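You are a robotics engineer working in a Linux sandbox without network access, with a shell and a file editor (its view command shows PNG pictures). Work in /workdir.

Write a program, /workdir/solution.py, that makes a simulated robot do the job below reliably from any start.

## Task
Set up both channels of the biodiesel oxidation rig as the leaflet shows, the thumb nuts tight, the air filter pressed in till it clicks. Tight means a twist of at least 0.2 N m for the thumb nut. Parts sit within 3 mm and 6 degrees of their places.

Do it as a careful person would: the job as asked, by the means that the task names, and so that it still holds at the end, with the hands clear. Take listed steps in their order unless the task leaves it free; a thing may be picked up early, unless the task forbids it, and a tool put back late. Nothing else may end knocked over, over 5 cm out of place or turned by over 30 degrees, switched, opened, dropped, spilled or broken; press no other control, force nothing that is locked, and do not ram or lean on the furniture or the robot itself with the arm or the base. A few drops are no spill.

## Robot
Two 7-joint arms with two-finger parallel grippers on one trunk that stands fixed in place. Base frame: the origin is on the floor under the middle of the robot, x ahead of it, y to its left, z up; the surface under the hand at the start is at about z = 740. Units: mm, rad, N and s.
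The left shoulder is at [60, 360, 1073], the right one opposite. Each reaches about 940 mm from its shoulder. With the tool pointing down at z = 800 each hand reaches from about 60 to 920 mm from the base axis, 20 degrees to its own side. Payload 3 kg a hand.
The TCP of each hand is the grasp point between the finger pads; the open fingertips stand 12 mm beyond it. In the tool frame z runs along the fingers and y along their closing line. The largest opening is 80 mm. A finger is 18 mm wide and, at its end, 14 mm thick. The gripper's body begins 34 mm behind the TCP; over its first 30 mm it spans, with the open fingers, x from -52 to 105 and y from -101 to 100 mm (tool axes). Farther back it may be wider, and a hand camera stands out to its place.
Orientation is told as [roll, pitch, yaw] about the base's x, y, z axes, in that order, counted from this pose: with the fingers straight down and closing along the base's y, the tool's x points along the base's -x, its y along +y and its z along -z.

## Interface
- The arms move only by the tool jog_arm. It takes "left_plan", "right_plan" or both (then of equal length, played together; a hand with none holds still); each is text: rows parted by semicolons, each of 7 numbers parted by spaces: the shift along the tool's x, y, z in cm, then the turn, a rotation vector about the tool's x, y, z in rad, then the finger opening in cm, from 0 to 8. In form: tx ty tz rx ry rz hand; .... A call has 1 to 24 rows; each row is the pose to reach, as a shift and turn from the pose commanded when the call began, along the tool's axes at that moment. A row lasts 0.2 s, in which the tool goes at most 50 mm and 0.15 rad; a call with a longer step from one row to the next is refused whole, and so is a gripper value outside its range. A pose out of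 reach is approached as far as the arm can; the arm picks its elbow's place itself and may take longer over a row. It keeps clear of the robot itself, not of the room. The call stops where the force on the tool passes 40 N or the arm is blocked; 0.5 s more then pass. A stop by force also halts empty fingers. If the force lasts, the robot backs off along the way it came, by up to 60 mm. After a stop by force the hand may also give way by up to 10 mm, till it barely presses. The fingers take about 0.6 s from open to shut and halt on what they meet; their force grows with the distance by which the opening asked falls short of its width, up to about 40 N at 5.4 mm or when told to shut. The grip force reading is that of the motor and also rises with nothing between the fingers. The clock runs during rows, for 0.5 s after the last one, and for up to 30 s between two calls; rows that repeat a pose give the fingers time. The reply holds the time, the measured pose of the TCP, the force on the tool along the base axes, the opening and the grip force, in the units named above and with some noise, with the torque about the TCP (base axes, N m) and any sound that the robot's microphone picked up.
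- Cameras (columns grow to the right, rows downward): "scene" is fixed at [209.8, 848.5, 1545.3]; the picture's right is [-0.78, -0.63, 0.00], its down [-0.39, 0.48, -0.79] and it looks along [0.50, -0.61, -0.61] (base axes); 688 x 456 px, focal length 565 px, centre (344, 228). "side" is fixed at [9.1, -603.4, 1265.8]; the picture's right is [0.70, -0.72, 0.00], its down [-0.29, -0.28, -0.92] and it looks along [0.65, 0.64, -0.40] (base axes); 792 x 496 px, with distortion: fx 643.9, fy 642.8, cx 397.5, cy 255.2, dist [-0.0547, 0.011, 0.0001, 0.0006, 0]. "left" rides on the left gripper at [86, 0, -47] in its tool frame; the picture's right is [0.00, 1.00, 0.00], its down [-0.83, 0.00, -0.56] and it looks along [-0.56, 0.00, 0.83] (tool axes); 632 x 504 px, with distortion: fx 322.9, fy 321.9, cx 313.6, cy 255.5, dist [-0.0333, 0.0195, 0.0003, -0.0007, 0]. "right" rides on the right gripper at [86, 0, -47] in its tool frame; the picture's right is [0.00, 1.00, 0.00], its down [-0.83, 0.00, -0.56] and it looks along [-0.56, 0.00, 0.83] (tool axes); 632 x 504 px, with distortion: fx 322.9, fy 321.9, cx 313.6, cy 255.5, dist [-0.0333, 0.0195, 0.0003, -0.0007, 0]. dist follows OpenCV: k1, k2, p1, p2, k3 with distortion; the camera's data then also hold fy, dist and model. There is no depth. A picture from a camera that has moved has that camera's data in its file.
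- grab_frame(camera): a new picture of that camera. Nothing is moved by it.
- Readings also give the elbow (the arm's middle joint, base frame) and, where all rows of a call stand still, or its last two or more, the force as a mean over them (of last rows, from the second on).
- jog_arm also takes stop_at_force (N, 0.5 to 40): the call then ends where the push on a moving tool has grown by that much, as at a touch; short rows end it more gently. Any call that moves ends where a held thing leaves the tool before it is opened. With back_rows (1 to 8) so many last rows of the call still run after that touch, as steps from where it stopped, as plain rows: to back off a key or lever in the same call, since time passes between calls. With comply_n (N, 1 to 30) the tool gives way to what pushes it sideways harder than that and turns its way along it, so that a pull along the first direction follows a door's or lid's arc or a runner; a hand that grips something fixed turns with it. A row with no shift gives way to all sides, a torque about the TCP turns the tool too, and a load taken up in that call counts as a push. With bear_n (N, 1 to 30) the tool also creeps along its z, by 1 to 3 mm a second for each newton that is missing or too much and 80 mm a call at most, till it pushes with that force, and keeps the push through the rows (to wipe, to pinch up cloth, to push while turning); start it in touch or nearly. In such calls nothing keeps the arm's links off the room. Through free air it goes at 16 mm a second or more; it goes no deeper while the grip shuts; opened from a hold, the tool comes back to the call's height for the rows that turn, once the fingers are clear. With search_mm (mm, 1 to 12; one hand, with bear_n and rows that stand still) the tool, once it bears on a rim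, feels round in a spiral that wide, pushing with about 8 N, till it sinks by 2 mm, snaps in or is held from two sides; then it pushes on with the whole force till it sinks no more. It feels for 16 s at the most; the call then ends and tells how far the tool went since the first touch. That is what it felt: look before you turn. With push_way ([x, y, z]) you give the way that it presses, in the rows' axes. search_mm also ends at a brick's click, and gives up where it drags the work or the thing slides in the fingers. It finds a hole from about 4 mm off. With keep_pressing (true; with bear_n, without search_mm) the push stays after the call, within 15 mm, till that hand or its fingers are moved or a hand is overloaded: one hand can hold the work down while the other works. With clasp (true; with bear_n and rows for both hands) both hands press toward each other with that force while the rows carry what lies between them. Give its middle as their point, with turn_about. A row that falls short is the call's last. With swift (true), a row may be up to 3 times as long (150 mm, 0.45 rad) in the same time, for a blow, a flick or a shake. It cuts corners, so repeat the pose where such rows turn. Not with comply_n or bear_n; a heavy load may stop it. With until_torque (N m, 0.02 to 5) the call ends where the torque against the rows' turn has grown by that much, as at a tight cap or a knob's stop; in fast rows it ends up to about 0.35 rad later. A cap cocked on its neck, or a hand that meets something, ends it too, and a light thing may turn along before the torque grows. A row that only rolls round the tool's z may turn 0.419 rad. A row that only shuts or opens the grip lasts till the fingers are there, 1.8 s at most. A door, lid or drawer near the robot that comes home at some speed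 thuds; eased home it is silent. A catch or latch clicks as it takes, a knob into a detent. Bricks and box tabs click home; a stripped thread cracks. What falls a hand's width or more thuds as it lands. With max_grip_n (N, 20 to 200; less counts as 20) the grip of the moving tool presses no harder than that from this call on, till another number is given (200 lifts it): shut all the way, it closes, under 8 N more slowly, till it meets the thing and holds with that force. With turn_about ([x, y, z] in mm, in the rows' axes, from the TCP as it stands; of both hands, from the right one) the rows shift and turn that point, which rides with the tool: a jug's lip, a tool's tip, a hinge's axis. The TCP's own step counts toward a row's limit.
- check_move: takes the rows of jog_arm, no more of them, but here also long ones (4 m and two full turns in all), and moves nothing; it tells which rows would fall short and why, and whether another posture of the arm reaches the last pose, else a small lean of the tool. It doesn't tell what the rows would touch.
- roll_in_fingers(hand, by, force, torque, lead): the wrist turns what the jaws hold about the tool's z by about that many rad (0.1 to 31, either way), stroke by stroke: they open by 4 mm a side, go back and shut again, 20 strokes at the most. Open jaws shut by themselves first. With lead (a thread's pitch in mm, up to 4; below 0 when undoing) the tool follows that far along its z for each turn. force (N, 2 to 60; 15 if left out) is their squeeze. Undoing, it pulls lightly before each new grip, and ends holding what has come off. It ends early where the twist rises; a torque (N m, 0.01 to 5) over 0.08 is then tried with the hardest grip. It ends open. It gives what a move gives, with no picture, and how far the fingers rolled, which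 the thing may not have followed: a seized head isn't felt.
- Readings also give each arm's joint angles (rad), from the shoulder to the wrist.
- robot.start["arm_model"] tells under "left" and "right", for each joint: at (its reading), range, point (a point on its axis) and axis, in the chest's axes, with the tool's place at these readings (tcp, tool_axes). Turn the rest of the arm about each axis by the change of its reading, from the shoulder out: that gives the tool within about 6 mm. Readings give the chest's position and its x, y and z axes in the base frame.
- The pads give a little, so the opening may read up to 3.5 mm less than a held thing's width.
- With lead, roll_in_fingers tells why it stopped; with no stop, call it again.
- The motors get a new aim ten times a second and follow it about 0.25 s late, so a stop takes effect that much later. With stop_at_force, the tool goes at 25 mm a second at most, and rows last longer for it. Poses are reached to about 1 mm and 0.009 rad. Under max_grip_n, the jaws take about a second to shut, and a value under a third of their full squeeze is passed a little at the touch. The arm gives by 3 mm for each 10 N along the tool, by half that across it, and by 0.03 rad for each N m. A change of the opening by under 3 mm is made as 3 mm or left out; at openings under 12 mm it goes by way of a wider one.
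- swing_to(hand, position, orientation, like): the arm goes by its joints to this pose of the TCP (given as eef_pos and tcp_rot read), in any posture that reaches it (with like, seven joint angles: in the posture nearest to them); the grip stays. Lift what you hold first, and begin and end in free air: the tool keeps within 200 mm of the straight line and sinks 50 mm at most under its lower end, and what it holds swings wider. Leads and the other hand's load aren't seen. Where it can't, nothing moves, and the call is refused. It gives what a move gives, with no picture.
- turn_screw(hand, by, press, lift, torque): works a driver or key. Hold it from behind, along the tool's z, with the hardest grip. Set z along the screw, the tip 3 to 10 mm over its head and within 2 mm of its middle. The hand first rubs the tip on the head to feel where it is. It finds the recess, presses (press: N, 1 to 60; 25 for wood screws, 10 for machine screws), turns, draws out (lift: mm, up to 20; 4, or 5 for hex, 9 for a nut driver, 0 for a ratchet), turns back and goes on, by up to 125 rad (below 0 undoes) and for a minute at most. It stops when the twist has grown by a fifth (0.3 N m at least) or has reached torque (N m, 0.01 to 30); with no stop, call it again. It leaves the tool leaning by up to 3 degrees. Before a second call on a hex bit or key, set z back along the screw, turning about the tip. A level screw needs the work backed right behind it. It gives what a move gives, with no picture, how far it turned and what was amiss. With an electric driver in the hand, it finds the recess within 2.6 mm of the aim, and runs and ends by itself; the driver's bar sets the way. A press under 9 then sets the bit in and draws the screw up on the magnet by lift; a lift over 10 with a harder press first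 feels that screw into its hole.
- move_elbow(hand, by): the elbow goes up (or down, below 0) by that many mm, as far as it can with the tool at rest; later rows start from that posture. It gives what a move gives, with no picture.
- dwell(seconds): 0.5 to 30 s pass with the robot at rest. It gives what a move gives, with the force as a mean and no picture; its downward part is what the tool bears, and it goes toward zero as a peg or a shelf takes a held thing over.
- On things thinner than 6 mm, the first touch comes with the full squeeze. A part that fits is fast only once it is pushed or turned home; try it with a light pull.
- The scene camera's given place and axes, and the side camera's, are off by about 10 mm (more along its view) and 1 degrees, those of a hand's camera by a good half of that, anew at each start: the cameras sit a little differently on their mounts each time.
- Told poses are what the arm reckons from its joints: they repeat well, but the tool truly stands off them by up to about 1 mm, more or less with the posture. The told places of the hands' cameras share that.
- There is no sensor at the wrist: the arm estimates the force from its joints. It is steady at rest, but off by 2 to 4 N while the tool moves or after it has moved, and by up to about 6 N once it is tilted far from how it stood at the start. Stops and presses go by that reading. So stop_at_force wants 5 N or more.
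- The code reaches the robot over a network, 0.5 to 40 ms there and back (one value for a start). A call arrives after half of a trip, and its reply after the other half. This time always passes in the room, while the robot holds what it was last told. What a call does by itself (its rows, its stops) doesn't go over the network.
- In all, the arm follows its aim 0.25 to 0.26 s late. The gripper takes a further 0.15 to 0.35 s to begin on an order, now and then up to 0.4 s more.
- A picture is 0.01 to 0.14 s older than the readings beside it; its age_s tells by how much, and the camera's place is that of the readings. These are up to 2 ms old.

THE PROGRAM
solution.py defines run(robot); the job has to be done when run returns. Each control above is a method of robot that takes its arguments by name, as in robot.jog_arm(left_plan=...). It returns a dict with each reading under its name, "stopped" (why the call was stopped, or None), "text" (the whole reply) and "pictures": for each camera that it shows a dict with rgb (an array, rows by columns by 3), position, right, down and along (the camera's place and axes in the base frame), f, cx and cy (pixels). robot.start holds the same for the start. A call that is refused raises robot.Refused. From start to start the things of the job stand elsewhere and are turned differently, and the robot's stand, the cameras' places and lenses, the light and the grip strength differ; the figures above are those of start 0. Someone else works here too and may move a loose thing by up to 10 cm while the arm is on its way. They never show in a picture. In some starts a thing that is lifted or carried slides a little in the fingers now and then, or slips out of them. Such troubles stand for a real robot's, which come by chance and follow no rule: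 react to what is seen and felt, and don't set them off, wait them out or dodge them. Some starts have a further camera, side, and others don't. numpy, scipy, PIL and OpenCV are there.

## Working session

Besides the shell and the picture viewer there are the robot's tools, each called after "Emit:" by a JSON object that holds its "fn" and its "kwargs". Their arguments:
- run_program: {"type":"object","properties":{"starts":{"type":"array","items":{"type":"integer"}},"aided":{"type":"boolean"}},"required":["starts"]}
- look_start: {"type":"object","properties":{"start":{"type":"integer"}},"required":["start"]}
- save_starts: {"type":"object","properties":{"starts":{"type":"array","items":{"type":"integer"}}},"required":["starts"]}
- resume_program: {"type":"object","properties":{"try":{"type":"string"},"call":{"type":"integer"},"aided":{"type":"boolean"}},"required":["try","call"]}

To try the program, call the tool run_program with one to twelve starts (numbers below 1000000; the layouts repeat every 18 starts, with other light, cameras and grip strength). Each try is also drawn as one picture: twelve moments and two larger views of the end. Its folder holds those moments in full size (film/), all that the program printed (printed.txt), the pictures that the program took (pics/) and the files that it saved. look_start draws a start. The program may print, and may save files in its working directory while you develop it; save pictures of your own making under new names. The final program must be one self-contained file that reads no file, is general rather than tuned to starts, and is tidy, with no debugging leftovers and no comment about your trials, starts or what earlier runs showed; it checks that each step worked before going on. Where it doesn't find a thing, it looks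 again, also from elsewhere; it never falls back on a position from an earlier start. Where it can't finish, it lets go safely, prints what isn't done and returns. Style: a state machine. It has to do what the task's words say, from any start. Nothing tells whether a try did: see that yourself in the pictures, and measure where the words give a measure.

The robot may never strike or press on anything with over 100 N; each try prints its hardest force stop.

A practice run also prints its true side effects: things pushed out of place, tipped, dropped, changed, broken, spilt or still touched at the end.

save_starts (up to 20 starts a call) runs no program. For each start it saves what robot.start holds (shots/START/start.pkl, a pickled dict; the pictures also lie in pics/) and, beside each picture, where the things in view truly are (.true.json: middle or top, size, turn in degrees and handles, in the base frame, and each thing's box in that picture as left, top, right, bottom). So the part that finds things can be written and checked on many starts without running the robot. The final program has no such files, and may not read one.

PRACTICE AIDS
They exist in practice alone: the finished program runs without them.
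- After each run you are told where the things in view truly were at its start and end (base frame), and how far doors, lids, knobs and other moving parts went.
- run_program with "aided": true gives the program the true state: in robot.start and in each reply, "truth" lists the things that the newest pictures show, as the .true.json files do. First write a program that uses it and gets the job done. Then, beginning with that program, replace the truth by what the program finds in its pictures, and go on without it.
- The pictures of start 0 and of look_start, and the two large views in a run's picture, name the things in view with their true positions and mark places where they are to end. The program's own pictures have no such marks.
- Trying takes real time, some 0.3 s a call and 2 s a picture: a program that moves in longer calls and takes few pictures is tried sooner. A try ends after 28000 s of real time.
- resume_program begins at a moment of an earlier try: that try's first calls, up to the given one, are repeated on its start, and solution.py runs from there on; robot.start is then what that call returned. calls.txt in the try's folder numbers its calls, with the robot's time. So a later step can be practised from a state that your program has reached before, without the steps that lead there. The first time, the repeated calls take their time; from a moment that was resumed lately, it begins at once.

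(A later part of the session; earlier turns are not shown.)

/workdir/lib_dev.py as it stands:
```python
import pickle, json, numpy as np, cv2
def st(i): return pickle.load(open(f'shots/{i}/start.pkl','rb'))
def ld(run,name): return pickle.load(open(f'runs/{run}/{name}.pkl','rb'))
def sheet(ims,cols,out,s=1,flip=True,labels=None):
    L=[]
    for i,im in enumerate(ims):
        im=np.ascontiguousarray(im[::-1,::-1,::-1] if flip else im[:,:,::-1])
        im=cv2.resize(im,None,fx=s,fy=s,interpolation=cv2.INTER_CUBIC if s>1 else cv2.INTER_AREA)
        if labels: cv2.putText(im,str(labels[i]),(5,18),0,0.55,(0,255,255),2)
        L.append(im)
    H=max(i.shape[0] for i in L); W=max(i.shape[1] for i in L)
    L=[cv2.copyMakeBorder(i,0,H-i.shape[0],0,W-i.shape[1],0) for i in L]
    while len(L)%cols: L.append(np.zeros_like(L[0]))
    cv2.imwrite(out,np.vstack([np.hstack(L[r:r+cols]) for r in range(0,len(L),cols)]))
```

```bash
cd /workdir && sed -n 351,700p src/f_job.py; cat dev/rec.py dev/main.py dev/topple2.py
```

```text
    # ---- states: taking a part

    def plan(self, arms, hands=(), patches=()):
        """The best hold of these arms for bringing the part to its seat, else to a free spot; or None."""
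        part, hold, scene = self.part, None, self.bench.scene(self.part)
        crowd, points = obstacles(scene + list(hands)), obstacles(scene + list(patches))
        name, side = next(step for step in self.todo if step[0] == part.name)
        seat = raised(self.bench.seat(name, side), part.kind.short)
        for arm in arms if self.todo[0][0] == name else ():
            hold = plan_hold(arm, part.kind, part.T, seat, crowd, points, hold.merit + 1 if hold else -9) or hold
        if hold is None and name in LOOSE:
            hold = plan_aside(arms, self.arms.values(), part, seat, self.bench.rig.T, crowd, points)
        return hold

    def choose(self):
        """Pick the part and the hold for the next step; if it is hemmed in, a neighbour to move aside."""
        if not self.todo:
            return self.finish
        bench, (name, side) = self.bench, self.todo[0]
        wanted = sorted(bench.free(name), key=lambda part: -side * part.T[1, 3])
        if not wanted:
            return self.retry(self.search)
        distances = {part: np.linalg.norm(part.middle - wanted[0].middle) for part in bench.free(*LOOSE) if part not in wanted}
        for self.part in wanted + sorted((part for part in distances if distances[part] < NEAR), key=distances.get):
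            near = side if self.part in wanted and side else 1 if self.part.T[1, 3] > 0 else -1
            arms = self.arms[near], self.arms[-near]
            if self.part.fallen:
                self.hold = plan_rescue(arms, self.part, obstacles(bench.scene(self.part)))
            else:
                self.hold = self.plan(arms, patches=[] if self.part in wanted else [no_go(wanted[0].middle)])
            if self.hold:
                h = self.hold  # dev
                note("plan", self.part.name, h.arm.name, h.aim, h.merit, h.take[:3, 3], heading(h.take), h.put[:3, 3], heading(h.put), np.pi - lean_of(h.put))
                self.use(self.hold.arm)
                return self.approach
        self.part = wanted[0]
        return self.miss

    def approach(self):
        """Go over the part and make sure that it and its neighbours are where they were."""
        arm, part, hold, bench = self.arm, self.part, self.hold, self.bench
        over = raised(hold.take, max(50, BENCH + TALLEST_LOOSE + 20 - hold.take[2, 3]))
        self.travel(arm, over, min(hold.width + 16, WIDE_OPEN))
        view = self.look(arm)
        before, known = part.T, list(bench.parts)
        if not bench.locate(part, view):
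            return self.miss
        bench.review(view, part.T[:3, 3])
        if bench.parts != known:
            self.spot = part.middle
            return self.retry(self.search)
        take = part.T @ inv(before) @ hold.take
        if np.linalg.norm((take - hold.take)[:3, 3]) > 3:
            return self.retry(self.choose)
        hold.take = take
        return self.grasp

    def close_on(self, arm, hold, scene, spread):
        """Go the last bit to the hold and shut the fingers. Returns the part's pose in the tool's frame, or None."""
        part, near, opening = self.part, arm.goal, arm.opening
        there = not arm.move(hold.take, step=6, stop_at_force=8) or np.linalg.norm((arm.tool - hold.take)[:3, 3]) < 2.5
        note("down", there, untwist(inv(hold.take) @ arm.tool))
        if there:
            arm.grip(0)
            note("gap", arm.gap, arm.force)
        if not there or not (-10 if hold.aim == "aside" else -4) < arm.gap - hold.width < 2:
            arm.grip(opening)
            arm.move(near)
            return None
        view = self.look(arm)
        pushed = Unknown([part], spread, room_axes(part, arm.tool[:3, 3]))
        shares, seen = \
        fit([view], [part], [pushed], scene + [part], (8, 5, 3, 2, 1.5))
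        note("gripped", shares, seen, pushed.value * [1, 1, 1, 1e3, 1e3, 1e3], apply(inv(view.T @ inv(arm.mount)) @ part.T, part.kind.grip))
        arm.load = arm.gap
        return inv(view.T @ inv(arm.mount)) @ part.T

    def grasp(self):
        arm, part, hold = self.arm, self.part, self.hold
        arm.opening = min(hold.width + hold.room, WIDE_OPEN)
        arm.move(raised(hold.take, apply(part.T, part.shape.skin)[:, 2].max() + 18 - hold.take[2, 3]))
        lean = 0.02 * (part.name not in LOOSE or lean_of(part.T) > 0.01)
        self.held = self.close_on(arm, hold, self.bench.scene(part), (1, 1, 0.1 + 0.4 * part.fallen, lean, lean, 0.05))
        if self.held is None:
            return self.retry(self.approach)
        self.origin = part.T
        if hold.aim != "seat":
            return self.move_aside if hold.aim == "aside" else self.present
        entered = np.linalg.norm(self.off_seat()[:2]) < 2.5 and self.off_seat()[2] < part.kind.entries[0]
        return self.insert if entered else self.carry

    def present(self):
        """Hold a fallen part out to the other hand, its top first."""
        meeting = apply(self.bench.rig.T, (-150, 0, 245)) * (1, 0, 1)
        tilt = min(np.pi - lean_of(self.held), np.pi / 2)
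        self.travel(self.arm, tool_pose(meeting, -self.arm.side * np.pi / 2, -tilt))
        self.see_held()
        return self.take_over

    def take_over(self):
        """The other hand takes the part by its usual grip."""
        giver, taker, part = self.arm, self.arms[-self.arm.side], self.part
        scene = self.bench.scene(part) + [hand_body(giver)]
        hold = self.plan([taker], scene[-1:])
        if hold is None:
            return self.retry(self.put_back)
        note("taker", hold.aim, hold.merit, untwist(inv(giver.tool) @ hold.take), heading(hold.take), heading(hold.put), np.pi - lean_of(hold.put))
        grip, held = inv(part.T) @ hold.take, None
        taker.local, taker.opening = taker.frame, min(hold.width + TAKE, WIDE_OPEN)
        taker.move(part.T @ pose(z=110) @ grip, part.T @ pose(z=35) @ grip)
        view, shifts = self.look(taker), grid(4, 1.3, np.linspace(-4, 4, 7))
        if refit(view, part, scene + [part], shifts, (1.5, 1.5, 1.5, 0.02, 0.02, 0.02), hold.take[:3, 3]) > part.least_share - 0.1:
            note("offered", untwist(inv(hold.take) @ part.T @ grip) * [1, 1, 1, 1e3, 1e3, 1e3])
            hold.take = part.T @ grip
            taker.move(part.T @ pose(z=28) @ grip)
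            held = self.close_on(taker, hold, scene, (0.7, 0.7, 0.7, 0.02, 0.02, 0.02))
        if held is None:
            taker.move(part.T @ pose(z=110) @ grip)
            self.rest(taker)
            return self.retry(self.put_back if self.setbacks % 2 else self.present)
        giver.load = None
        giver.grip(self.hold.width + 14)
        self.arm, self.hold, self.held = taker, hold, held
        self.origin = next(free_spots(taker, part, self.bench.rig.T, obstacles(self.bench.scene(part))), upright(self.origin))
        giver.move(giver.goal @ pose(z=-90), step=20)
        self.rest(giver)
        return self.move_aside if hold.aim == "aside" else self.carry

    def move_aside(self):
        self.set_down(self.hold.put)
        self.part.T = pose(*self.part.T[:2, 3], BENCH, yaw_of(self.part.T))
        return self.retry(self.choose)

    def put_back(self):
        self.set_down(self.origin @ inv(self.held))
        return self.choose

    def set_down(self, tool):
        self.travel(self.arm, raised(tool, 15 if self.part.name in LOOSE else 50))
        self.arm.move(raised(tool, -2), step=2, stop_at_force=8)
        self.let_go(TAKE)

    def let_go(self, room):
        arm = self.arm
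        self.part.T, self.hold.put = arm.tool @ self.held, arm.tool
        self.held = arm.load = None
        arm.grip(self.hold.width + room)
        arm.move(raised(arm.goal, 45), step=15)

    # ---- states: bringing it home

    def home(self):
        """The tool's pose that brings the held part to its seat."""
        seat = self.bench.seat(*self.todo[0])
        if self.part.kind.facings:
            options = [seat] + [seat @ pose(yaw=np.pi)] * (self.part.name == "bridge")
            return min((T @ inv(self.held) for T in options), key=lambda T: abs(wrap(heading(T) - heading(self.hold.put))))
        return seat @ pose(yaw=heading(self.hold.put) - heading(seat @ inv(self.held))) @ inv(self.held)

    def off_seat(self):
        return (self.arm.tool @ self.held - self.home() @ self.held)[:3, 3]

    def see_held(self, hosts=()):
        """Find in a new picture how the part sits in the fingers; it may have slid there."""
        part, others = self.part, self.bench.scene(self.part)
        view = self.look(self.arm, hosts)
        tool = view.T @ inv(self.arm.mount)
        part.T = tool @ self.held
        shifts = np.array([x * tool[:3, 0] - z * UP for x in np.arange(-3, 3.1, 0.75) for z in np.arange(-3, 15, 0.75)])
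        swings = np.arange(-0.6, 0.61, 0.025)
        guesses = [Body(part.shape, tool @ turn(y=a) @ self.held) for a in swings]
        scores = np.array([edge_match([view], body, others, shifts, 1) for body in guesses])
        scores -= 0.05 * np.abs(shifts @ tool[:3, 0]) + np.minimum(0.8 * np.abs(swings), 0.12)[:, None]
        k, n = np.unravel_index(scores.argmax(), scores.shape)
        slid = Body(part.shape, pose(*shifts[n]) @ guesses[k].T)
        shares = [fit([view], [body], [Unknown([body], spread, inv(body.T) @ tool)], others + [body], (4, 2.5, 2, 1.5))[0][0]
                  for body, spread in ((part, (0.4, 0.3, 0.4, 0.005, 0.01, 0.01)), (slid, (0.3, 0.3, 1, 0.005, 0.015, 0.01)))]
        note("in hand", *shares, *[untwist(inv(tool) @ b.T @ inv(self.held)) * [1, 1, 1, 1e3, 1e3, 1e3] for b in (part, slid)], "SLID" * int(shares[1] > shares[0] + 0.1))
        if shares[1] > shares[0] + 0.1:
            part.T = slid.T
        self.held = inv(tool) @ part.T

    def carry(self):
        self.travel(self.arm, raised(self.home(), self.part.kind.entries[0] + 12))
        return self.align

    def align(self):
        self.see_held(self.bench.hosts(*self.todo[0]))
        self.arm.move(raised(self.home(), self.part.kind.entries[0] + 4))
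        note("hover", self.off_seat())
        return self.insert

    def lower(self, home):
        """Go down the seat's axis till something is felt, slowly wherever the part enters something."""
        kind = self.part.kind
        height, bottom, poses = self.arm.goal[2, 3] - home[2, 3], kind.short or -5, []
        while height > bottom:
            ahead = [height - mark - 2.5 for mark in kind.entries + (0,) if height > mark - 2.5]
            height = max(height - np.clip(min(ahead, default=0), 1.5, 25), bottom)
            poses.append(raised(home, height))
        stopped = \
        self.arm.play(poses, stop_at_force=8)
        note("lowered", bool(stopped), self.off_seat(), self.arm.force)

    def insert(self):
        """Lower the part into its seat, and feel for the way wherever it catches."""
        arm, part, kind, aside = self.arm, self.part, self.part.kind, np.zeros(2)
        enough = kind.entries[0] + 1 if part.name == "nut" else kind.short + SEATED
        for nudge in (2, -2, 4, -4, 0):
            self.lower(pose(*aside) @ self.home())
            if not -3 < self.off_seat()[2] < enough:
                self.see_held()
            left, held = self.off_seat()[2], self.held
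            if left < enough:
                break
            if left > 100:    # a leg that long would swing in the fingers if it were dragged
                aside = apply(pose(yaw=heading(arm.tool) + 0.8 * self.setbacks), (nudge, 0, 0))[:2]
                arm.move(raised(arm.goal, 4), raised(pose(*aside) @ self.home(), kind.entries[0] + 4))
                continue
            arm.play([arm.goal] * 2, bear_n=10, search_mm=min(4 + self.setbacks, 7), push_way=list(-arm.tool[2, :3]))
            note("searched", self.off_seat(), arm.force, arm.reply["stopped"])
            if self.off_seat()[2] > max(enough, 5):
                self.see_held()
            if self.off_seat()[2] > max(left - 1.5, enough) or lean_of(inv(held) @ self.held) > 0.05:
                break
            aside = self.off_seat()[:2]
        if -3 < self.off_seat()[2] < max(enough, 5):
            return self.tighten if part.name == "nut" else self.release
        arm.move(raised(arm.goal, kind.entries[0] + 12 - self.off_seat()[2]), step=10)
        return self.retry(self.put_back if self.setbacks % 4 == 3 else self.carry)

    def tighten(self):
        """Run the nut down its stud till the twist is reached."""
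        arm, tight, height = self.arm, False, self.off_seat()[2]
        arm.load = None
        while not tight and height > -3:
            arm.read(self.robot.roll_in_fingers(hand=arm.name, by=16, force=15, torque=NUT_TORQUE, lead=THREAD_PITCH))
            arm.resync()
            tight = "rose to the torque" in arm.reply["text"]
            height -= max(arm.reply["fingers rolled"], 4) * THREAD_PITCH / (2 * np.pi)
            note("rolled", arm.reply["fingers rolled"], tight, height, self.off_seat(), arm.heard[-20:])
            arm.opening, self.hold.put = self.hold.width + TAKE, arm.tool
            arm.move(raised(self.home(), max(height, 0)))
        self.let_go(TAKE)
        return self.check if tight else self.miss

    def release(self):
        self.let_go(LET_GO)
        return self.press if self.part.name == "filter" else self.check

    def press(self):
        """Push the filter in with the shut fingertips till it clicks."""
        part, points = self.part, obstacles(self.bench.scene(self.part))
        part.T = self.bench.seat(*self.todo[0])
        top = apply(part.T, (0, 0, part.shape.hi[2] + 12))
        options = [(arm, tool_pose(top, yaw)) for arm in self.arms.values() for yaw in np.arange(-3.1, 3.1, 0.05)]
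        arm, tool = max(options, key=lambda option: rate(*option, 60, hand_boxes(0), points))
        self.use(arm)
        self.travel(arm, raised(tool, 40), 0.0)
        height = self.height_in_seat()
        if height is None or height > 9:
            return self.miss
        arm.heard = ""
        arm.move(raised(tool, 14))
        arm.move(raised(tool, -3), step=1.5, stop_at_force=6)
        note("touched", (arm.tool - tool)[:3, 3], arm.force, arm.heard)
        arm.play([arm.goal] * 10, bear_n=28)
        note("pressed", (arm.tool - tool)[:3, 3], arm.force, arm.heard)
        if not clicked(arm.heard):
            arm.play([raised(tool, -depth) for depth in range(1, 17)])
            note("pressed harder", (arm.tool - tool)[:3, 3], arm.force, arm.heard)
        arm.move(raised(tool, 40))
        return self.check if clicked(arm.heard) else self.retry(self.press)

    def height_in_seat(self):
        """How high a new picture shows the part standing in its seat; None if it isn't there."""
        part, seat, view = self.part, self.bench.seat(*self.todo[0]), self.look(self.arm)
        if part.name == "bridge" and abs(wrap(yaw_of(part.T) - yaw_of(seat))) > np.pi / 2:
            seat = seat @ pose(yaw=np.pi)
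        shifts = np.outer(np.arange(-1.5, 15, 0.75), UP)
        scores = edge_match([view], Body(part.shape, seat), self.bench.scene(part), shifts, 1) - 0.01 * np.abs(shifts[:, 2])
        part.T = pose(*shifts[scores.argmax()]) @ seat
        spread = 1.5, 1.5, 1.5, 0.02, 0.02, 0.05 * bool(part.kind.facings)
        (share,), (seen,) = fit([view], [part], [Unknown([part], spread)], self.bench.scene())
        off = untwist(inv(seat) @ part.T)
        note("check", share, seen, off * [1, 1, 1, 1e3, 1e3, 1e3])
        there = share > part.least_share and np.linalg.norm(off[:2]) < 3 and np.linalg.norm(off[3:]) < 0.09
        return off[2] if there else None

    def check(self):
        part, left = self.part, self.part.T
        height = self.height_in_seat()
        if height is None:
            return self.miss
        if height > (1.2 if part.name == "nut" else SEATED):
            self.hold.take = pose(*(part.T - left)[:3, 3]) @ self.hold.put
            return self.retry(self.press if part.name == "filter" else self.reseat)
        part.T = pose(*part.T[:2, 3], self.bench.seat(*self.todo[0])[2, 3], yaw_of(part.T))
        part.step, self.setbacks = self.todo.pop(0), 0
        return self.choose

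    def reseat(self):
        """Take hold again of a part that stands high in its seat."""
        self.arm.move(raised(self.hold.take, 28))
        self.held = self.close_on(self.arm, self.hold, self.bench.scene(self.part), (1, 1, 0.5, 0.02, 0.02, 0.03))
        return self.miss if self.held is None else self.insert

    # ---- states: after a mishap, and at the end

    def recover(self):
        """The part has slipped out of the fingers."""
        self.part.T = self.arm.tool @ self.held
        self.part.T[2, 3] = min(self.part.T[2, 3], BENCH + 30)
        self.held = None
        for arm in self.arms.values():
            arm.load = None
        return self.miss

    def back_off(self):
        """The arm has met something."""
        self.arm.play([raised(self.arm.goal, height) for height in (10, 25, 45)])
        if self.held is not None:
            return {"seat": self.carry, "aside": self.move_aside, "over": self.put_back}[self.hold.aim]
        return self.find_rig if self.spot is None else self.search

    def finish(self):
        """Put back what is held, and take the hands away."""
        if self.held is not None and self.arm.gap > 5:
            self.set_down(self.origin @ inv(self.held))
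        self.held = None
        if self.bench:
            self.rest(self.arm)
        return None


def clicked(sounds):
    return "snap" in sounds or "click" in sounds


# ================================================================ dev recorder
import pickle, time as _time


class Recorder:
    def __init__(self, robot):
        self._r = robot; self.start = robot.start; self.Refused = robot.Refused; self.n = 0; self.t = robot.start.get("time_s", 0)
        self.log = open("log.txt", "w"); self.f = open("replies.pkl", "wb"); self._dump("start", {}, robot.start)

    def _dump(self, name, kw, o):
        o = dict(o); P = {}
        for c, p in o.get("pictures", {}).items():
            if c in ("left", "right"):
                p = dict(p); p["rgb"] = cv2.imencode(".png", np.asarray(p["rgb"]))[1]; P[c] = p
        o["pictures"] = P
        pickle.dump((name, kw, o), self.f); self.f.flush()

    def __getattr__(self, name):
        def call(**kw):
            self.n += 1
            self.log.write("\n#%d %s %s\n" % (self.n, name, {k: (v if not isinstance(v, str) or len(v) < 20 else "%d rows ..%s" % (v.count(";") + 1, v.split(";")[-1])) for k, v in kw.items()}))
            o = getattr(self._r, name)(**kw)
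            self.t = o.get("time_s", self.t)
            self.log.write(o.get("text", "") + "\nSTOPPED=%s KEYS=%s\n" % (o.get("stopped"), [k for k in o if not k.startswith(("left_", "right_", "chest")) and k not in ("text", "stopped", "time_s", "pictures")])); self.log.flush()
            self._dump(name, kw, o)
            return o
        return call

import io, base64, traceback
np.set_printoptions(precision=2, suppress=True, linewidth=220)
_G = globals(); _N = None; _R = None


class _P(pickle.Pickler):
    def persistent_id(self, o):
        if isinstance(o, Recorder): return ("robot",)
        if isinstance(o, type) and _G.get(o.__name__) is o: return ("class", o.__name__)
        if isinstance(o, Shape):
            for k, v in SHAPES.items():
                if v is o: return ("shape", k)
        if isinstance(o, Kind):
            for k, v in KINDS.items():
                if v is o: return ("kind", k)
        if isinstance(o, View): return ("none",)
        if isinstance(o, dict) and "pictures" in o and o["pictures"]: return ("none",)


class _U(pickle.Unpickler):
    def persistent_load(self, p):
        return {"robot": lambda: _R, "class": lambda: _G[p[1]], "shape": lambda: SHAPES[p[1]], "kind": lambda: KINDS[p[1]], "none": lambda: None}[p[0]]()


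def note(*w):
    if w[0] == "STATE":
        job = w[2]
        b = io.BytesIO(); _P(b, 4).dump(job)
        with open("states.pkl", "ab") as f: pickle.dump((_R.n, w[1], b.getvalue()), f)
        if w[1] == "choose":
            _N.write("=== %s call %d t=%.0f\n" % (job.todo[:1], _R.n, _R.t)); _N.flush()
            if job.todo and (job.todo[0] == DEV_STOP): job.todo = []
            return
        w = ("--", w[1])
    _N.write("%4d " % _R.n + " ".join("%.2f" % x if isinstance(x, float) else str(x) for x in w).replace("np.float64", "").replace("array", "") + "\n"); _N.flush()


def print(*w):
    import builtins
    _N.write("PRINT " + " ".join(map(str, w)) + "\n"); _N.flush()
    _G["_np"] = _G.get("_np", 0) + 1
    if _G["_np"] <= 2: builtins.print(*w)


def run(robot):
    global _N, _R
    _R = Recorder(robot); _N = open("notes.txt", "w")
    try:
        if DEV_RESUME:
            n, state, blob = DEV_RESUME
            _R.n = n
            job = _U(io.BytesIO(base64.b64decode(blob))).load()
            for k, v in vars(Job(_Blank(robot))).items():
                if not hasattr(job, k): setattr(job, k, v)
            job.run(getattr(job, state))
        else:
            Job(_R).run()
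    except Exception:
        _N.write(traceback.format_exc()); _N.flush(); print(traceback.format_exc()[-600:])


class _Blank:
    def __init__(self, robot):
        p = dict(position=[0, 0, 0], right=[1, 0, 0], down=[0, 1, 0], along=[0, 0, 1])
        self.start = dict(robot.start, pictures=dict(left=p, right=p), arm_model={n: dict(point=[[0, 0, 0]]) for n in ("left", "right")})
        for n in ("left", "right"):
            for k, v in (("_eef_pos", [0, 0, 0]), ("_tcp_rot", [0, 0, 0]), ("_finger_gap", 0), ("_force", [0, 0, 0]), ("_grasp_force", 0)): self.start.setdefault(n + k, v)
        self.start.setdefault("chest position", [0, 0, 0])

_choose = Job.choose
def choose(self):
    while self.todo and self.todo[0] in SKIP:
        p = Part("nut", self.bench.seat(*self.todo[0])); p.step = self.todo.pop(0); self.bench.parts.append(p)
        self.bench.parts.remove(max(self.bench.free("nut"), key=lambda q: q.T[1, 3] * p.step[1])) if 0 else None
    return _choose(self)
Job.choose = choose
_carry = Job.carry; _DONE = set(); _rng = None
def carry(self):
    global _rng
    if _rng is None: _rng = np.random.default_rng(int(abs(self.bench.rig.T[0, 3]) * 1000))
    step, arm, part = self.todo[0], self.arm, self.part
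    if step in _DONE or self.setbacks > 1: return _carry(self)
    _DONE.add(step)
    if part.name in FLIP and part.name not in _DONE and (_rng.random() < 0.5 or sum(s[0] == part.name for s in self.todo) == 1 or part.name == "nut"):
        _DONE.add(part.name); other = self.arms[-arm.side]
        meeting = apply(self.bench.rig.T, (-150, 0, 245)) * (1, 0, 1)
        self.travel(arm, tool_pose(meeting, -arm.side * np.pi / 2, -np.pi / 2)); self.see_held()
        _, z, w = FALLEN[part.name][1][0]; T = arm.tool @ self.held
        y = arm.tool[:3, 0]; R = np.eye(4); opts = []
        for s in (1, -1):
            R = np.eye(4); R[:3, :3] = np.c_[np.cross(s * y, T[:3, 2]), s * y, T[:3, 2]]; R[:3, 3] = apply(T, (0, 0, z))
            opts.append((abs(other.winding(R) - other.easy_heading(R)), s, R))
        take = min(opts)[2]; other.local = other.frame; other.opening = w + 12
        other.move(take @ pose(z=-80)); other.move(take @ pose(z=-20)); other.move(take, step=5, stop_at_force=8); other.grip(0)
        note("FLIP", part.name, other.gap)
        arm.load = None; arm.grip(self.hold.width + 14); arm.move(arm.goal @ pose(z=-90), step=20); self.held = None; self.rest(arm)
        self.arm = other; self.held = inv(take) @ T; pts = obstacles(self.bench.scene(part))
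        for k in range(999):
            spot = np.array([_rng.uniform(570, 660), other.side * _rng.uniform(120, 400), BENCH])
            if np.linalg.norm(pts[:, :2] - spot[:2], axis=1).min() > 62 - k / 50:
                tool = tool_pose(spot, other.azimuth(spot) - 0.7 * other.side + _rng.uniform(-2, 2))
                tool = raised(tool, BENCH + 3 - apply(tool @ self.held, part.shape.skin)[:, 2].min())
                if clearance(pts, tool, hand_boxes(w + 12)) > 8: break
        self.travel(other, raised(tool, 20)); other.move(tool, step=4, stop_at_force=8); other.grip(w + 12); other.move(raised(tool, 90))
        raise Slipped
    if _rng.random() > CHANCE: return _carry(self)
    start = arm.goal; h = _rng.uniform(5, 110); arm.load = None
    note("DROP", part.name, h)
    arm.move(raised(start, h) @ turn(*_rng.normal(0, 0.12 if part.name in LOOSE and h > 25 else 0.01, 2)), step=35); start = arm.goal
    arm.opening = min(self.hold.width + 12, 80)
    arm.play([raised(start, 8 * k) for k in range(1, 8)])
    raise Slipped
Job.carry = carry
```

```bash
cd /workdir && cat ev.sh nt.sh rp.py off.py show.py; ls runs | tail -20; ./nt.sh 018.2 | awk '$1>=105 && $1<=200' | cut -c1-220 | head -150
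```

```text
#!/bin/bash
# ev.sh run.start : drops, finds, plans of trouble
grep -h -e DROP -e TOPPLE -e FLIP -e " fallen " -e " over " -e " aside " -e " gap 0" -e SETBACK -e BLOCKED -e "in hole" -e "standing.*True" -e Traceback runs/${1/./_start}/notes.txt | sed -e 's/  */ /g' -e 's/\[ /[/g' | awk '$1>26' | awk '/ plan /{print $1,$5,$3,$4,"m"$6; next} /taker/{print $1,"taker",$3; next} /fallen/{print $1,$2,$3,($4=="True"?"L":"")substr($5,1,4); next} /SETBACK/{if($4!="recover"&&$4!="search"&&$4!="choose")print $1,$4; next} /in hole/{if($5>0.4)print $1,"hole",$4,substr($5,1,4); next} /standing/{print $1,"std",$3,substr($4,1,4); next} {print $1,$2,$3,$4}' | tr '\n' ';' | cut -c1-${2:-1500}; echo
#!/bin/bash
# nt.sh run.start [from-pattern] : compact notes
f=runs/${1/./_start}/notes.txt
sed -n "/${2:-=== }/,\$p" $f | grep -v -e PRINT -e ' -- ' ${3:+-e "$3"} | sed -e 's/  */ /g' -e 's/\[ /[/g' -e 's/ \]/]/g' -e 's/(\(0\.[0-9][0-9]\)[0-9]*)/\1/' -e 's/-0\. /0 /g;s/ 0\. / 0 /g' | cut -c1-220
# offline replay helpers
from off import *
import io
from show import reps
_G=globals()
class Replay:
    Refused=Exception
    def __init__(s,R,n): s.R,s.n=R,n
    def __getattr__(s,name):
        def call(**kw):
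            s.n+=1
            while s.R[s.n][0]!=name: s.n+=1
            return s.reply(s.n)
        return call
    def reply(s,n):
        o=dict(s.R[n][2]); o['pictures']={c:dict(p,rgb=cv2.imdecode(p['rgb'],1)) for c,p in o['pictures'].items()}; return o
def states(run):
    out=[]; f=open(f'runs/{run}/states.pkl','rb')
    while True:
        try: out.append(pickle.load(f))
        except EOFError: return out
_cache={}
def load(run,call,state=None):
    """the job as it was at the last state entry at or before this call"""
    run=run.replace('.','_start')
    if run not in _cache: _cache[run]=(reps(run),states(run))
    R,S=_cache[run]
    n,name,blob=[s for s in S if s[0]<=call and state in (None,s[1])][-1]
    rob=Replay(R,n)
    class U(pickle.Unpickler):
        def persistent_load(s,p): return {"robot": lambda: rob, "class": lambda: _G[p[1]], "shape": lambda: SHAPES[p[1]], "kind": lambda: KINDS[p[1]], "none": lambda: None}[p[0]]()
    job=U(io.BytesIO(blob)).load(); job.state_name=name
    return job
def view_at(run,call):
    job=load(run,call-1); rob=job.robot; o=rob.reply(call); name=list(o['pictures'])[0]
    arm=job.arms[1 if name=='left' else -1]
    arm.gap=next(rob.R[k][2][name+'_finger_gap'] for k in range(call,-1,-1) if name+'_finger_gap' in rob.R[k][2])
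    rob.n=call-1
    return job,arm,job.look(arm)
def note(*w):
    if VERB and w[0]!='STATE': print(*["%.2f"%x if isinstance(x,float) else x for x in w])
VERB=False
import off; off.note=note
# offline helpers
import pickle, json, time, sys, re, numpy as np, cv2, glob
from lib_dev import sheet, st
for f in sorted(glob.glob('src/[a-z]_*.py')): exec(compile(open(f).read(),f,'exec'))
np.set_printoptions(precision=2,suppress=True,linewidth=200)
def replies(run):
    out=[]; f=open(f'runs/{run}/replies.pkl','rb')
    while True:
        try: n,kw,o=pickle.load(f)
        except EOFError: break
        for p in o['pictures'].values(): p['rgb']=cv2.imdecode(p['rgb'],1)
        out.append((n,kw,o))
    return out
class Fake:
    def __init__(s,start): s.start=start
def draw(v,bodies,scene,s=2,crop=None):
    im=cv2.resize(v.rgb,None,fx=s,fy=s,interpolation=cv2.INTER_CUBIC); U=[np.zeros((0,2))]
    for b in bodies:
        i,_,px,_=v.edges_of(b,scene); U.append(px)
        for u in px: cv2.circle(im,tuple(int(x) for x in (u+.5)*s*16-8),14 if s<3 else 20,(255,0,255),-1,cv2.LINE_AA,4)
    U=np.vstack(U)
    if crop and len(U):
        lo=np.maximum((U.min(0)-crop)*s,0).astype(int); hi=((U.max(0)+crop)*s).astype(int); im=im[lo[1]:hi[1],lo[0]:hi[0]]
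    return im
# show.py out cols scale crop run.start:call,call ...
import sys,re,pickle,cv2,numpy as np
from lib_dev import sheet
def reps(r):
    out=[]; f=open(f'runs/{r}/replies.pkl','rb')
    while True:
        try: out.append(pickle.load(f))
        except EOFError: break
    n0=int(re.search(r'#(\d+)',open(f'runs/{r}/log.txt').read())[1])-1
    return {n0+i:o for i,o in enumerate(out)}
if __name__=='__main__':
  out,cols,s,crop=sys.argv[1],int(sys.argv[2]),float(sys.argv[3]),sys.argv[4]
  ims=[];L=[]
  for a in sys.argv[5:]:
    r,cs=a.split(':'); R=reps(r.replace('.','_start'))
    for c in cs.split(','):
        im=cv2.imdecode(list(R[int(c)][2]['pictures'].values())[0]['rgb'],1)
        if crop!='-':
            x0,y0,x1,y1=map(int,crop.split(',')); im=im[y0:y1,x0:x1]
        ims.append(im); L.append(r+':'+c)
  sheet(ims,cols,out,s,flip=False,labels=L)
014_start0
014_start3
014_start8
014_start9
015_start1
015_start10
015_start14
015_start15
016_start0
016_start12
016_start3
016_start8
017_start0
017_start12
017_start3
017_start8
018_start16
018_start2
018_start5
018_start9
 105 look [0.29 -0.1 -0.29 0.37 1.22 -0.23] [0.78 0 0.54] [40. 0 73.]
 105 gripped [0.84] [113.] [-0.18 -0.23 0.19 -6.27 0.09 -0.3] [0.27 0.47 1.01]
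 110 look [-0.01 0.19 0.26 -0.4 -0.12 0.06] [0.78 0.95 0.] [290. 20. 0.]
 110 in hand 0.81 0.85 [-0.07 -0.04 0.08 0.57 -2.45 0.02] [-0.09 -0.01 0.1 0.05 -12.46 0.06] 
 111 hover [0.77 0.11 49.38]
 112 lowered True [-0.07 -0.44 0.58] [0.9 1.1 0.4]
 115 look [0.07 0.24 -0.01 -0.34 -0.19 0.1] [0.8 1. 0.] [310. 21. 0.]
 115 check 0.92 102.00 [0.14 -0.03 0.73 0.68 0.79 0.]
 115 plan sleeve left seat 4.04 [704.76 276.02 799.94] 0.44 [726.05 91.69 809.94] -1.18 0.08
 118 look [-0.02 0.31 0.1 -0.48 -0.14 -0.04] [0.74 0.75 0.] [47. 86. 0.]
 118 refit 0.92 141.00 [0. 0 0.]
 118 located 0.92 [-0.05 0.03 0 0. 0 0.]
 120 down True [0.49 -0.07 -0.53 0 0 -0.]
 121 gap 44.80 [2.3 0.7 0.9]
 122 look [-0.04 0.1 -0.01 -0.16 -0.12 0.06] [0. 0.46 0.] [0. 45. 0.]
 122 gripped [0.88] [123.] [-0.19 0.02 0.01 0 0. 0.28] [-0.47 0.38 0.46]
 122 DROP sleeve 86.38
 124 SETBACK 1 recover
 124 SETBACK 2 search
 126 look [0.18 0.12 0.15 -0.42 0.53 0.37] [0.79 0.88 0.] [367. 124. 0.]
 126 search ['sleeve'] [705.96 279.29 799.33]
 126 in hole sleeve 0.21 [0.29 0.35 1.89 0 0 0.]
 126 standing sleeve 0.64 [856.54 366.98 740. 0 0. 0.] True
 126 standing nut 0.57 [723.82 341.85 740. 0 0. 0.] False
 126 plan sleeve left seat 5.63 [856.54 366.98 800.] -2.53 [726.05 91.69 809.94] -1.09 0.00
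 129 look [0.23 -0.35 0.42 1.03 0.35 -0.14] [0.47 1. 0.] [19. 85. 0.]
 129 refit 0.10 141.00 [-3. -3. 0.]
 129 located 0.10 [-3.94 -2.52 0 0. 0 0.]
 129 SETBACK 3 search
 131 look [-0.02 0.59 0.5 -1.41 0.24 -0.25] [0. 0.94 0.] [0. 114. 0.]
 131 search ['sleeve'] [856.54 366.98 769.5]
 133 look [-0.34 0.01 0.02 -0.02 -0.7 -0.01] [0. 0.74 0.] [0. 85. 0.]
 133 search ['sleeve'] [856.54 366.98 769.5]
 133 standing sleeve 0.45 [757.01 478.12 740. 0 0. 0.] False
 135 look [0.42 0.18 0.23 -0.36 0.95 0.11] [0.43 0.9 0.69] [28. 116. 9.]
 135 search ['sleeve'] [856.54 366.98 769.5]
 135 review cover 0.19 65.00
 135 try 1 0.39 0.48 244.00 4.38 [786.2 231.33 804.43] 1.58 -0.03 1.00
 135 try 5 0.35 0.78 199.00 8.22 [657.92 298.33 762.12] 1.51 1.58 1.00
 135 try 6 0.35 0.79 198.00 8.28 [657.83 298.5 762.1] 1.50 1.57 1.00
 135 fallen sleeve False 0.79 (([657.83, 298.5 , 762.1]), 1.504113760371546)
 135 fallen cover False 0.00 None
 135 fallen cover True 0.00 None
 137 look [0.07 0.33 0.28 -0.71 0.6 -0.4] [0. 0.78 0.] [0. 120. 0.]
 137 search ['cover'] [766.55 424.63 759.94]
 137 standing sleeve 0.54 [855.5 402.65 740. 0 0. 0.] False
 139 look [-0.67 0.35 -0.03 -0.66 -1.22 -0.27] [0. 0.96 0.] [0. 74. 0.]
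 139 search ['cover'] [766.55 424.63 759.94]
 139 standing nut 0.56 [791.74 469.21 740. 0 0. 0.] False
 141 look [0.37 -0.16 0.22 1.16 1.13 0.29] [0.83 0.69 0.] [141. 142. 0.]
 141 search ['cover'] [766.55 424.63 759.94]
 141 standing sleeve 0.43 [889.73 571.8 740. 0 0. 0.] False
 141 try 1 0.44 0.39 261.00 2.99 [618.79 297.35 753.48] 2.93 -1.41 1.00
 141 try 6 0.27 0.43 273.00 3.78 [614.74 297.2 752.34] 2.99 -1.62 0.88
 141 fallen cover False 0.43 (([614.74, 297.2 , 752.34]), 2.985982764591496)
 143 look [0.16 0.21 0.28 -0.55 0.18 0.29] [0.81 0.82 0.] [198. 121. 0.]
 143 search ['cover'] [766.33 274.63 759.94]
 143 standing sleeve 0.56 [875.44 389.14 740. 0 0. 0.] False
 145 look [-0.5 0.47 -0.08 -0.81 -1.2 0.1] [0.75 0.93 0.] [140. 111. 0.]
 145 search ['cover'] [766.33 274.63 759.94]
 147 look [0.35 -0.27 0.19 1.26 0.8 0.26] [0.8 0.78 0.36] [371. 59. 30.]
 147 search ['cover'] [766.33 274.63 759.94]
 147 standing cover 0.90 [612.3 303.88 740. 0 0. -1.55] True
 147 plan cover left aside 8.47 [611.91 292.86 756.5] 0.05 [567.24 500.94 756.44] -3.11 0.00
 149 look [0.2 0.2 -0.05 -0.42 0.44 -0.19] [0. 0.96 0.] [0. 74. 0.]
 149 refit 0.98 204.00 [-1.5 0 0.]
 149 located 0.98 [0.3 -1.07 0 0. 0 14.86]
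 151 down True [0.21 -0.09 -0.06 0 0. -0.]
 152 gap 74.90 [1. 0.5 1.1]
 153 look [0. 0 0. 0 0 0.] [0. 0 0.] [0. 0 0.]
 153 gripped [0.91] [197.] [0.01 -0.24 0 0 0. 1.57] [-1.3 11.34 0.07]
 158 SETBACK 4 choose
 158 plan sleeve left over 7.05 [657.01 291.03 764.21] 1.55 [657.01 291.03 764.21] 1.55 0.31
 161 look [-0.61 0.56 -0.17 -0.77 -1.22 -0.25] [0. 0.98 0.] [0. 103. 0.]
 161 refit 0.11 92.00 [-6. 6. 0.]
 161 located 0.11 [-0.38 -5.53 6.27 4. -0.71 0.25]
 161 SETBACK 5 search
 163 look [0.31 0.27 0.12 -0.63 0.81 -0.4] [0.86 0.77 0.] [121. 115. 0.]
 163 search ['sleeve'] [657.83 298.5 762.1]
 163 in hole sleeve 0.36 [0.6 0.12 38.47 0 0. -0.]
 165 look [-0.23 0.48 -0.05 -1.02 -0.7 -0.25] [0.72 0.96 0.] [119. 132. 0.]
 165 search ['sleeve'] [657.83 298.5 762.1]
 167 look [0.25 -0.11 0.15 0.68 0.53 0.09] [0.76 0.75 0.] [251. 100. 0.]
 167 search ['sleeve'] [657.83 298.5 762.1]
 167 in hole sleeve 0.51 [0.08 -0.08 44.22 0 0 0.]
 167 try 1 0.51 0.90 473.00 15.12 [693.07 296.9 761.63] 1.51 1.47 1.00
 167 try 2 0.48 0.89 473.00 15.07 [693.07 296.91 761.63] 1.51 1.47 1.00
 167 try 3 0.46 0.90 473.00 15.17 [693.04 296.91 761.65] 1.51 1.47 1.00
 167 try 48 0.39 0.90 473.00 15.19 [693.04 296.92 761.65] 1.51 1.47 1.00
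 167 fallen sleeve False 0.90 (([693.04, 296.92, 761.65]), 1.5070227154369829)
 167 SETBACK 6 search
 169 look [0.14 0.27 0.2 -0.61 0.35 -0.2] [0.82 0.76 0.] [213. 116. 0.]
 169 search ['sleeve'] [693.04 296.92 761.65]
 169 in hole sleeve 0.37 [-0.23 -0.49 22.21 0 0 -0.]
 169 standing sleeve 0.60 [830.81 426.31 740. 0 0. 0.] False
 171 look [-0.35 0.59 0.12 -1.14 -0.91 -0.1] [0.77 0.95 0.] [146. 140. 0.]
 171 search ['sleeve'] [693.04 296.92 761.65]
 173 look [0.26 -0.31 0.21 1.23 0.46 0.33] [0.8 0.8 0.] [304. 116. 0.]
 173 search ['sleeve'] [693.04 296.92 761.65]
 173 in hole sleeve 0.34 [-0.27 -0.09 31.96 0 0 -0.]
 173 standing nut 0.57 [725.61 344.91 740. 0 0. 0.] False
 173 try 1 0.62 0.88 471.00 14.70 [693.14 296.95 761.68] 1.51 1.47 1.00
 173 try 5 0.49 0.88 471.00 14.75 [693.15 296.95 761.68] 1.51 1.47 1.00
 173 fallen sleeve False 0.88 (([693.15, 296.95, 761.68]), 1.5090001051605373)
 173 SETBACK 7 search
 175 look [0.35 0.33 0.17 -0.74 0.86 -0.32] [0.82 0.79 0.] [210. 116. 0.]
 175 search ['sleeve'] [693.15 296.95 761.68]
 175 in hole sleeve 0.37 [0.08 0.57 1.63 0 0 -0.]
 175 standing sleeve 0.63 [830.57 426.21 740. 0 0. 0.] True
 175 plan sleeve left seat 5.63 [830.57 426.21 800.] -2.01 [726.05 91.69 809.94] -1.09 0.00
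 178 look [0.64 -0.04 0.31 0.45 1.01 -0.21] [0. 0.87 0.] [0. 131. 0.]
 178 refit 0.12 141.00 [-6. 6. 0.]
 178 located 0.12 [-5.88 5.53 0 0. 0 0.]
 178 SETBACK 8 search
 180 look [0.11 0.45 0.18 -0.88 0.44 -0.33] [0. 0.94 0.] [0. 74. 0.]
 180 search ['sleeve'] [830.57 426.21 769.5]
 180 standing sleeve 0.42 [833.99 396.51 740. 0 0. 0.] False
 182 look [-0.2 0.15 0.03 -0.32 -0.35 -0.05] [0. 0.87 0.] [0. 53. 0.]
 182 search ['sleeve'] [830.57 426.21 769.5]
 184 look [0.47 0.13 0.16 -0.24 1.05 0.06] [0.02 0.91 0.] [13. 105. 1.]
 184 search ['sleeve'] [830.57 426.21 769.5]
 184 try 1 0.48 0.81 372.00 11.78 [693.42 296.9 762.09] 1.50 1.47 1.00
 184 fallen sleeve False 0.81 (([693.42, 296.9 , 762.09]), 1.5016333101441193)
 184 SETBACK 9 search
 186 look [0.23 0.21 0.18 -0.47 0.53 -0.11] [0.82 0.83 0.] [200. 116. 0.]
 186 search ['sleeve'] [693.42 296.9 762.09]
 186 in hole sleeve 0.35 [-0.29 0.02 7.76 0 0 -0.]
 186 standing nut 0.59 [721.13 338.91 740. 0 0. 0.] False
 188 look [-0.38 0.55 0.03 -1.02 -1. -0.14] [0.79 0.92 0.] [143. 142. 0.]
 188 search ['sleeve'] [693.42 296.9 762.09]
 188 standing sleeve 0.64 [843.88 432.03 740. 0 0. 0.] True
 188 plan sleeve left seat 5.63 [843.88 432.03 800.] -0.17 [726.05 91.69 809.94] -1.09 0.00
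 190 look [-0.12 0.07 0.01 -0.07 -0.06 -0.1] [0. 0.65 0.] [0. 51. 0.]
 190 refit 0.13 135.00 [6. 4.5 0.]
 190 located 0.13 [5.18 4.01 0 0. 0 0.]
 190 SETBACK 10 search
 192 look [-0.02 0.45 0.14 -0.84 0.06 -0.33] [0. 0.96 0.] [0. 62. 0.]
 192 search ['sleeve'] [843.88 432.03 769.5]
 192 standing cup 0.26 [840.66 384.51 740. 0 0. 0.] False
 194 look [-0.51 0.17 0.09 -0.37 -0.94 -0.18] [0. 0.75 0.] [0. 72. 0.]
 194 search ['sleeve'] [843.88 432.03 769.5]
 196 look [0.5 0.15 0.18 -0.32 1.16 -0.03] [0.51 0.94 0.89] [2. 101. 1.]
 196 search ['sleeve'] [843.88 432.03 769.5]
 196 standing sleeve 0.43 [885.9 524.07 740. 0 0. 0.] False
 196 try 1 0.48 0.50 221.00 4.48 [696.06 294.15 763.5] 1.51 -1.68 1.00
 196 try 2 0.45 0.48 289.00 4.82 [696.06 294.8 761.63] 1.52 1.56 1.00
 196 try 8 0.37 0.76 325.00 10.07 [693.64 296.37 762.22] 1.53 1.48 1.00
 196 fallen sleeve False 0.76 (([693.64, 296.37, 762.22]), 1.5254525249933055)
 196 SETBACK 11 search
```

```bash
cd /workdir && python3 show.py /tmp/a.png 3 0.85 - 018.2:126,135,161,167,175,188
```

```text
(no output)
```

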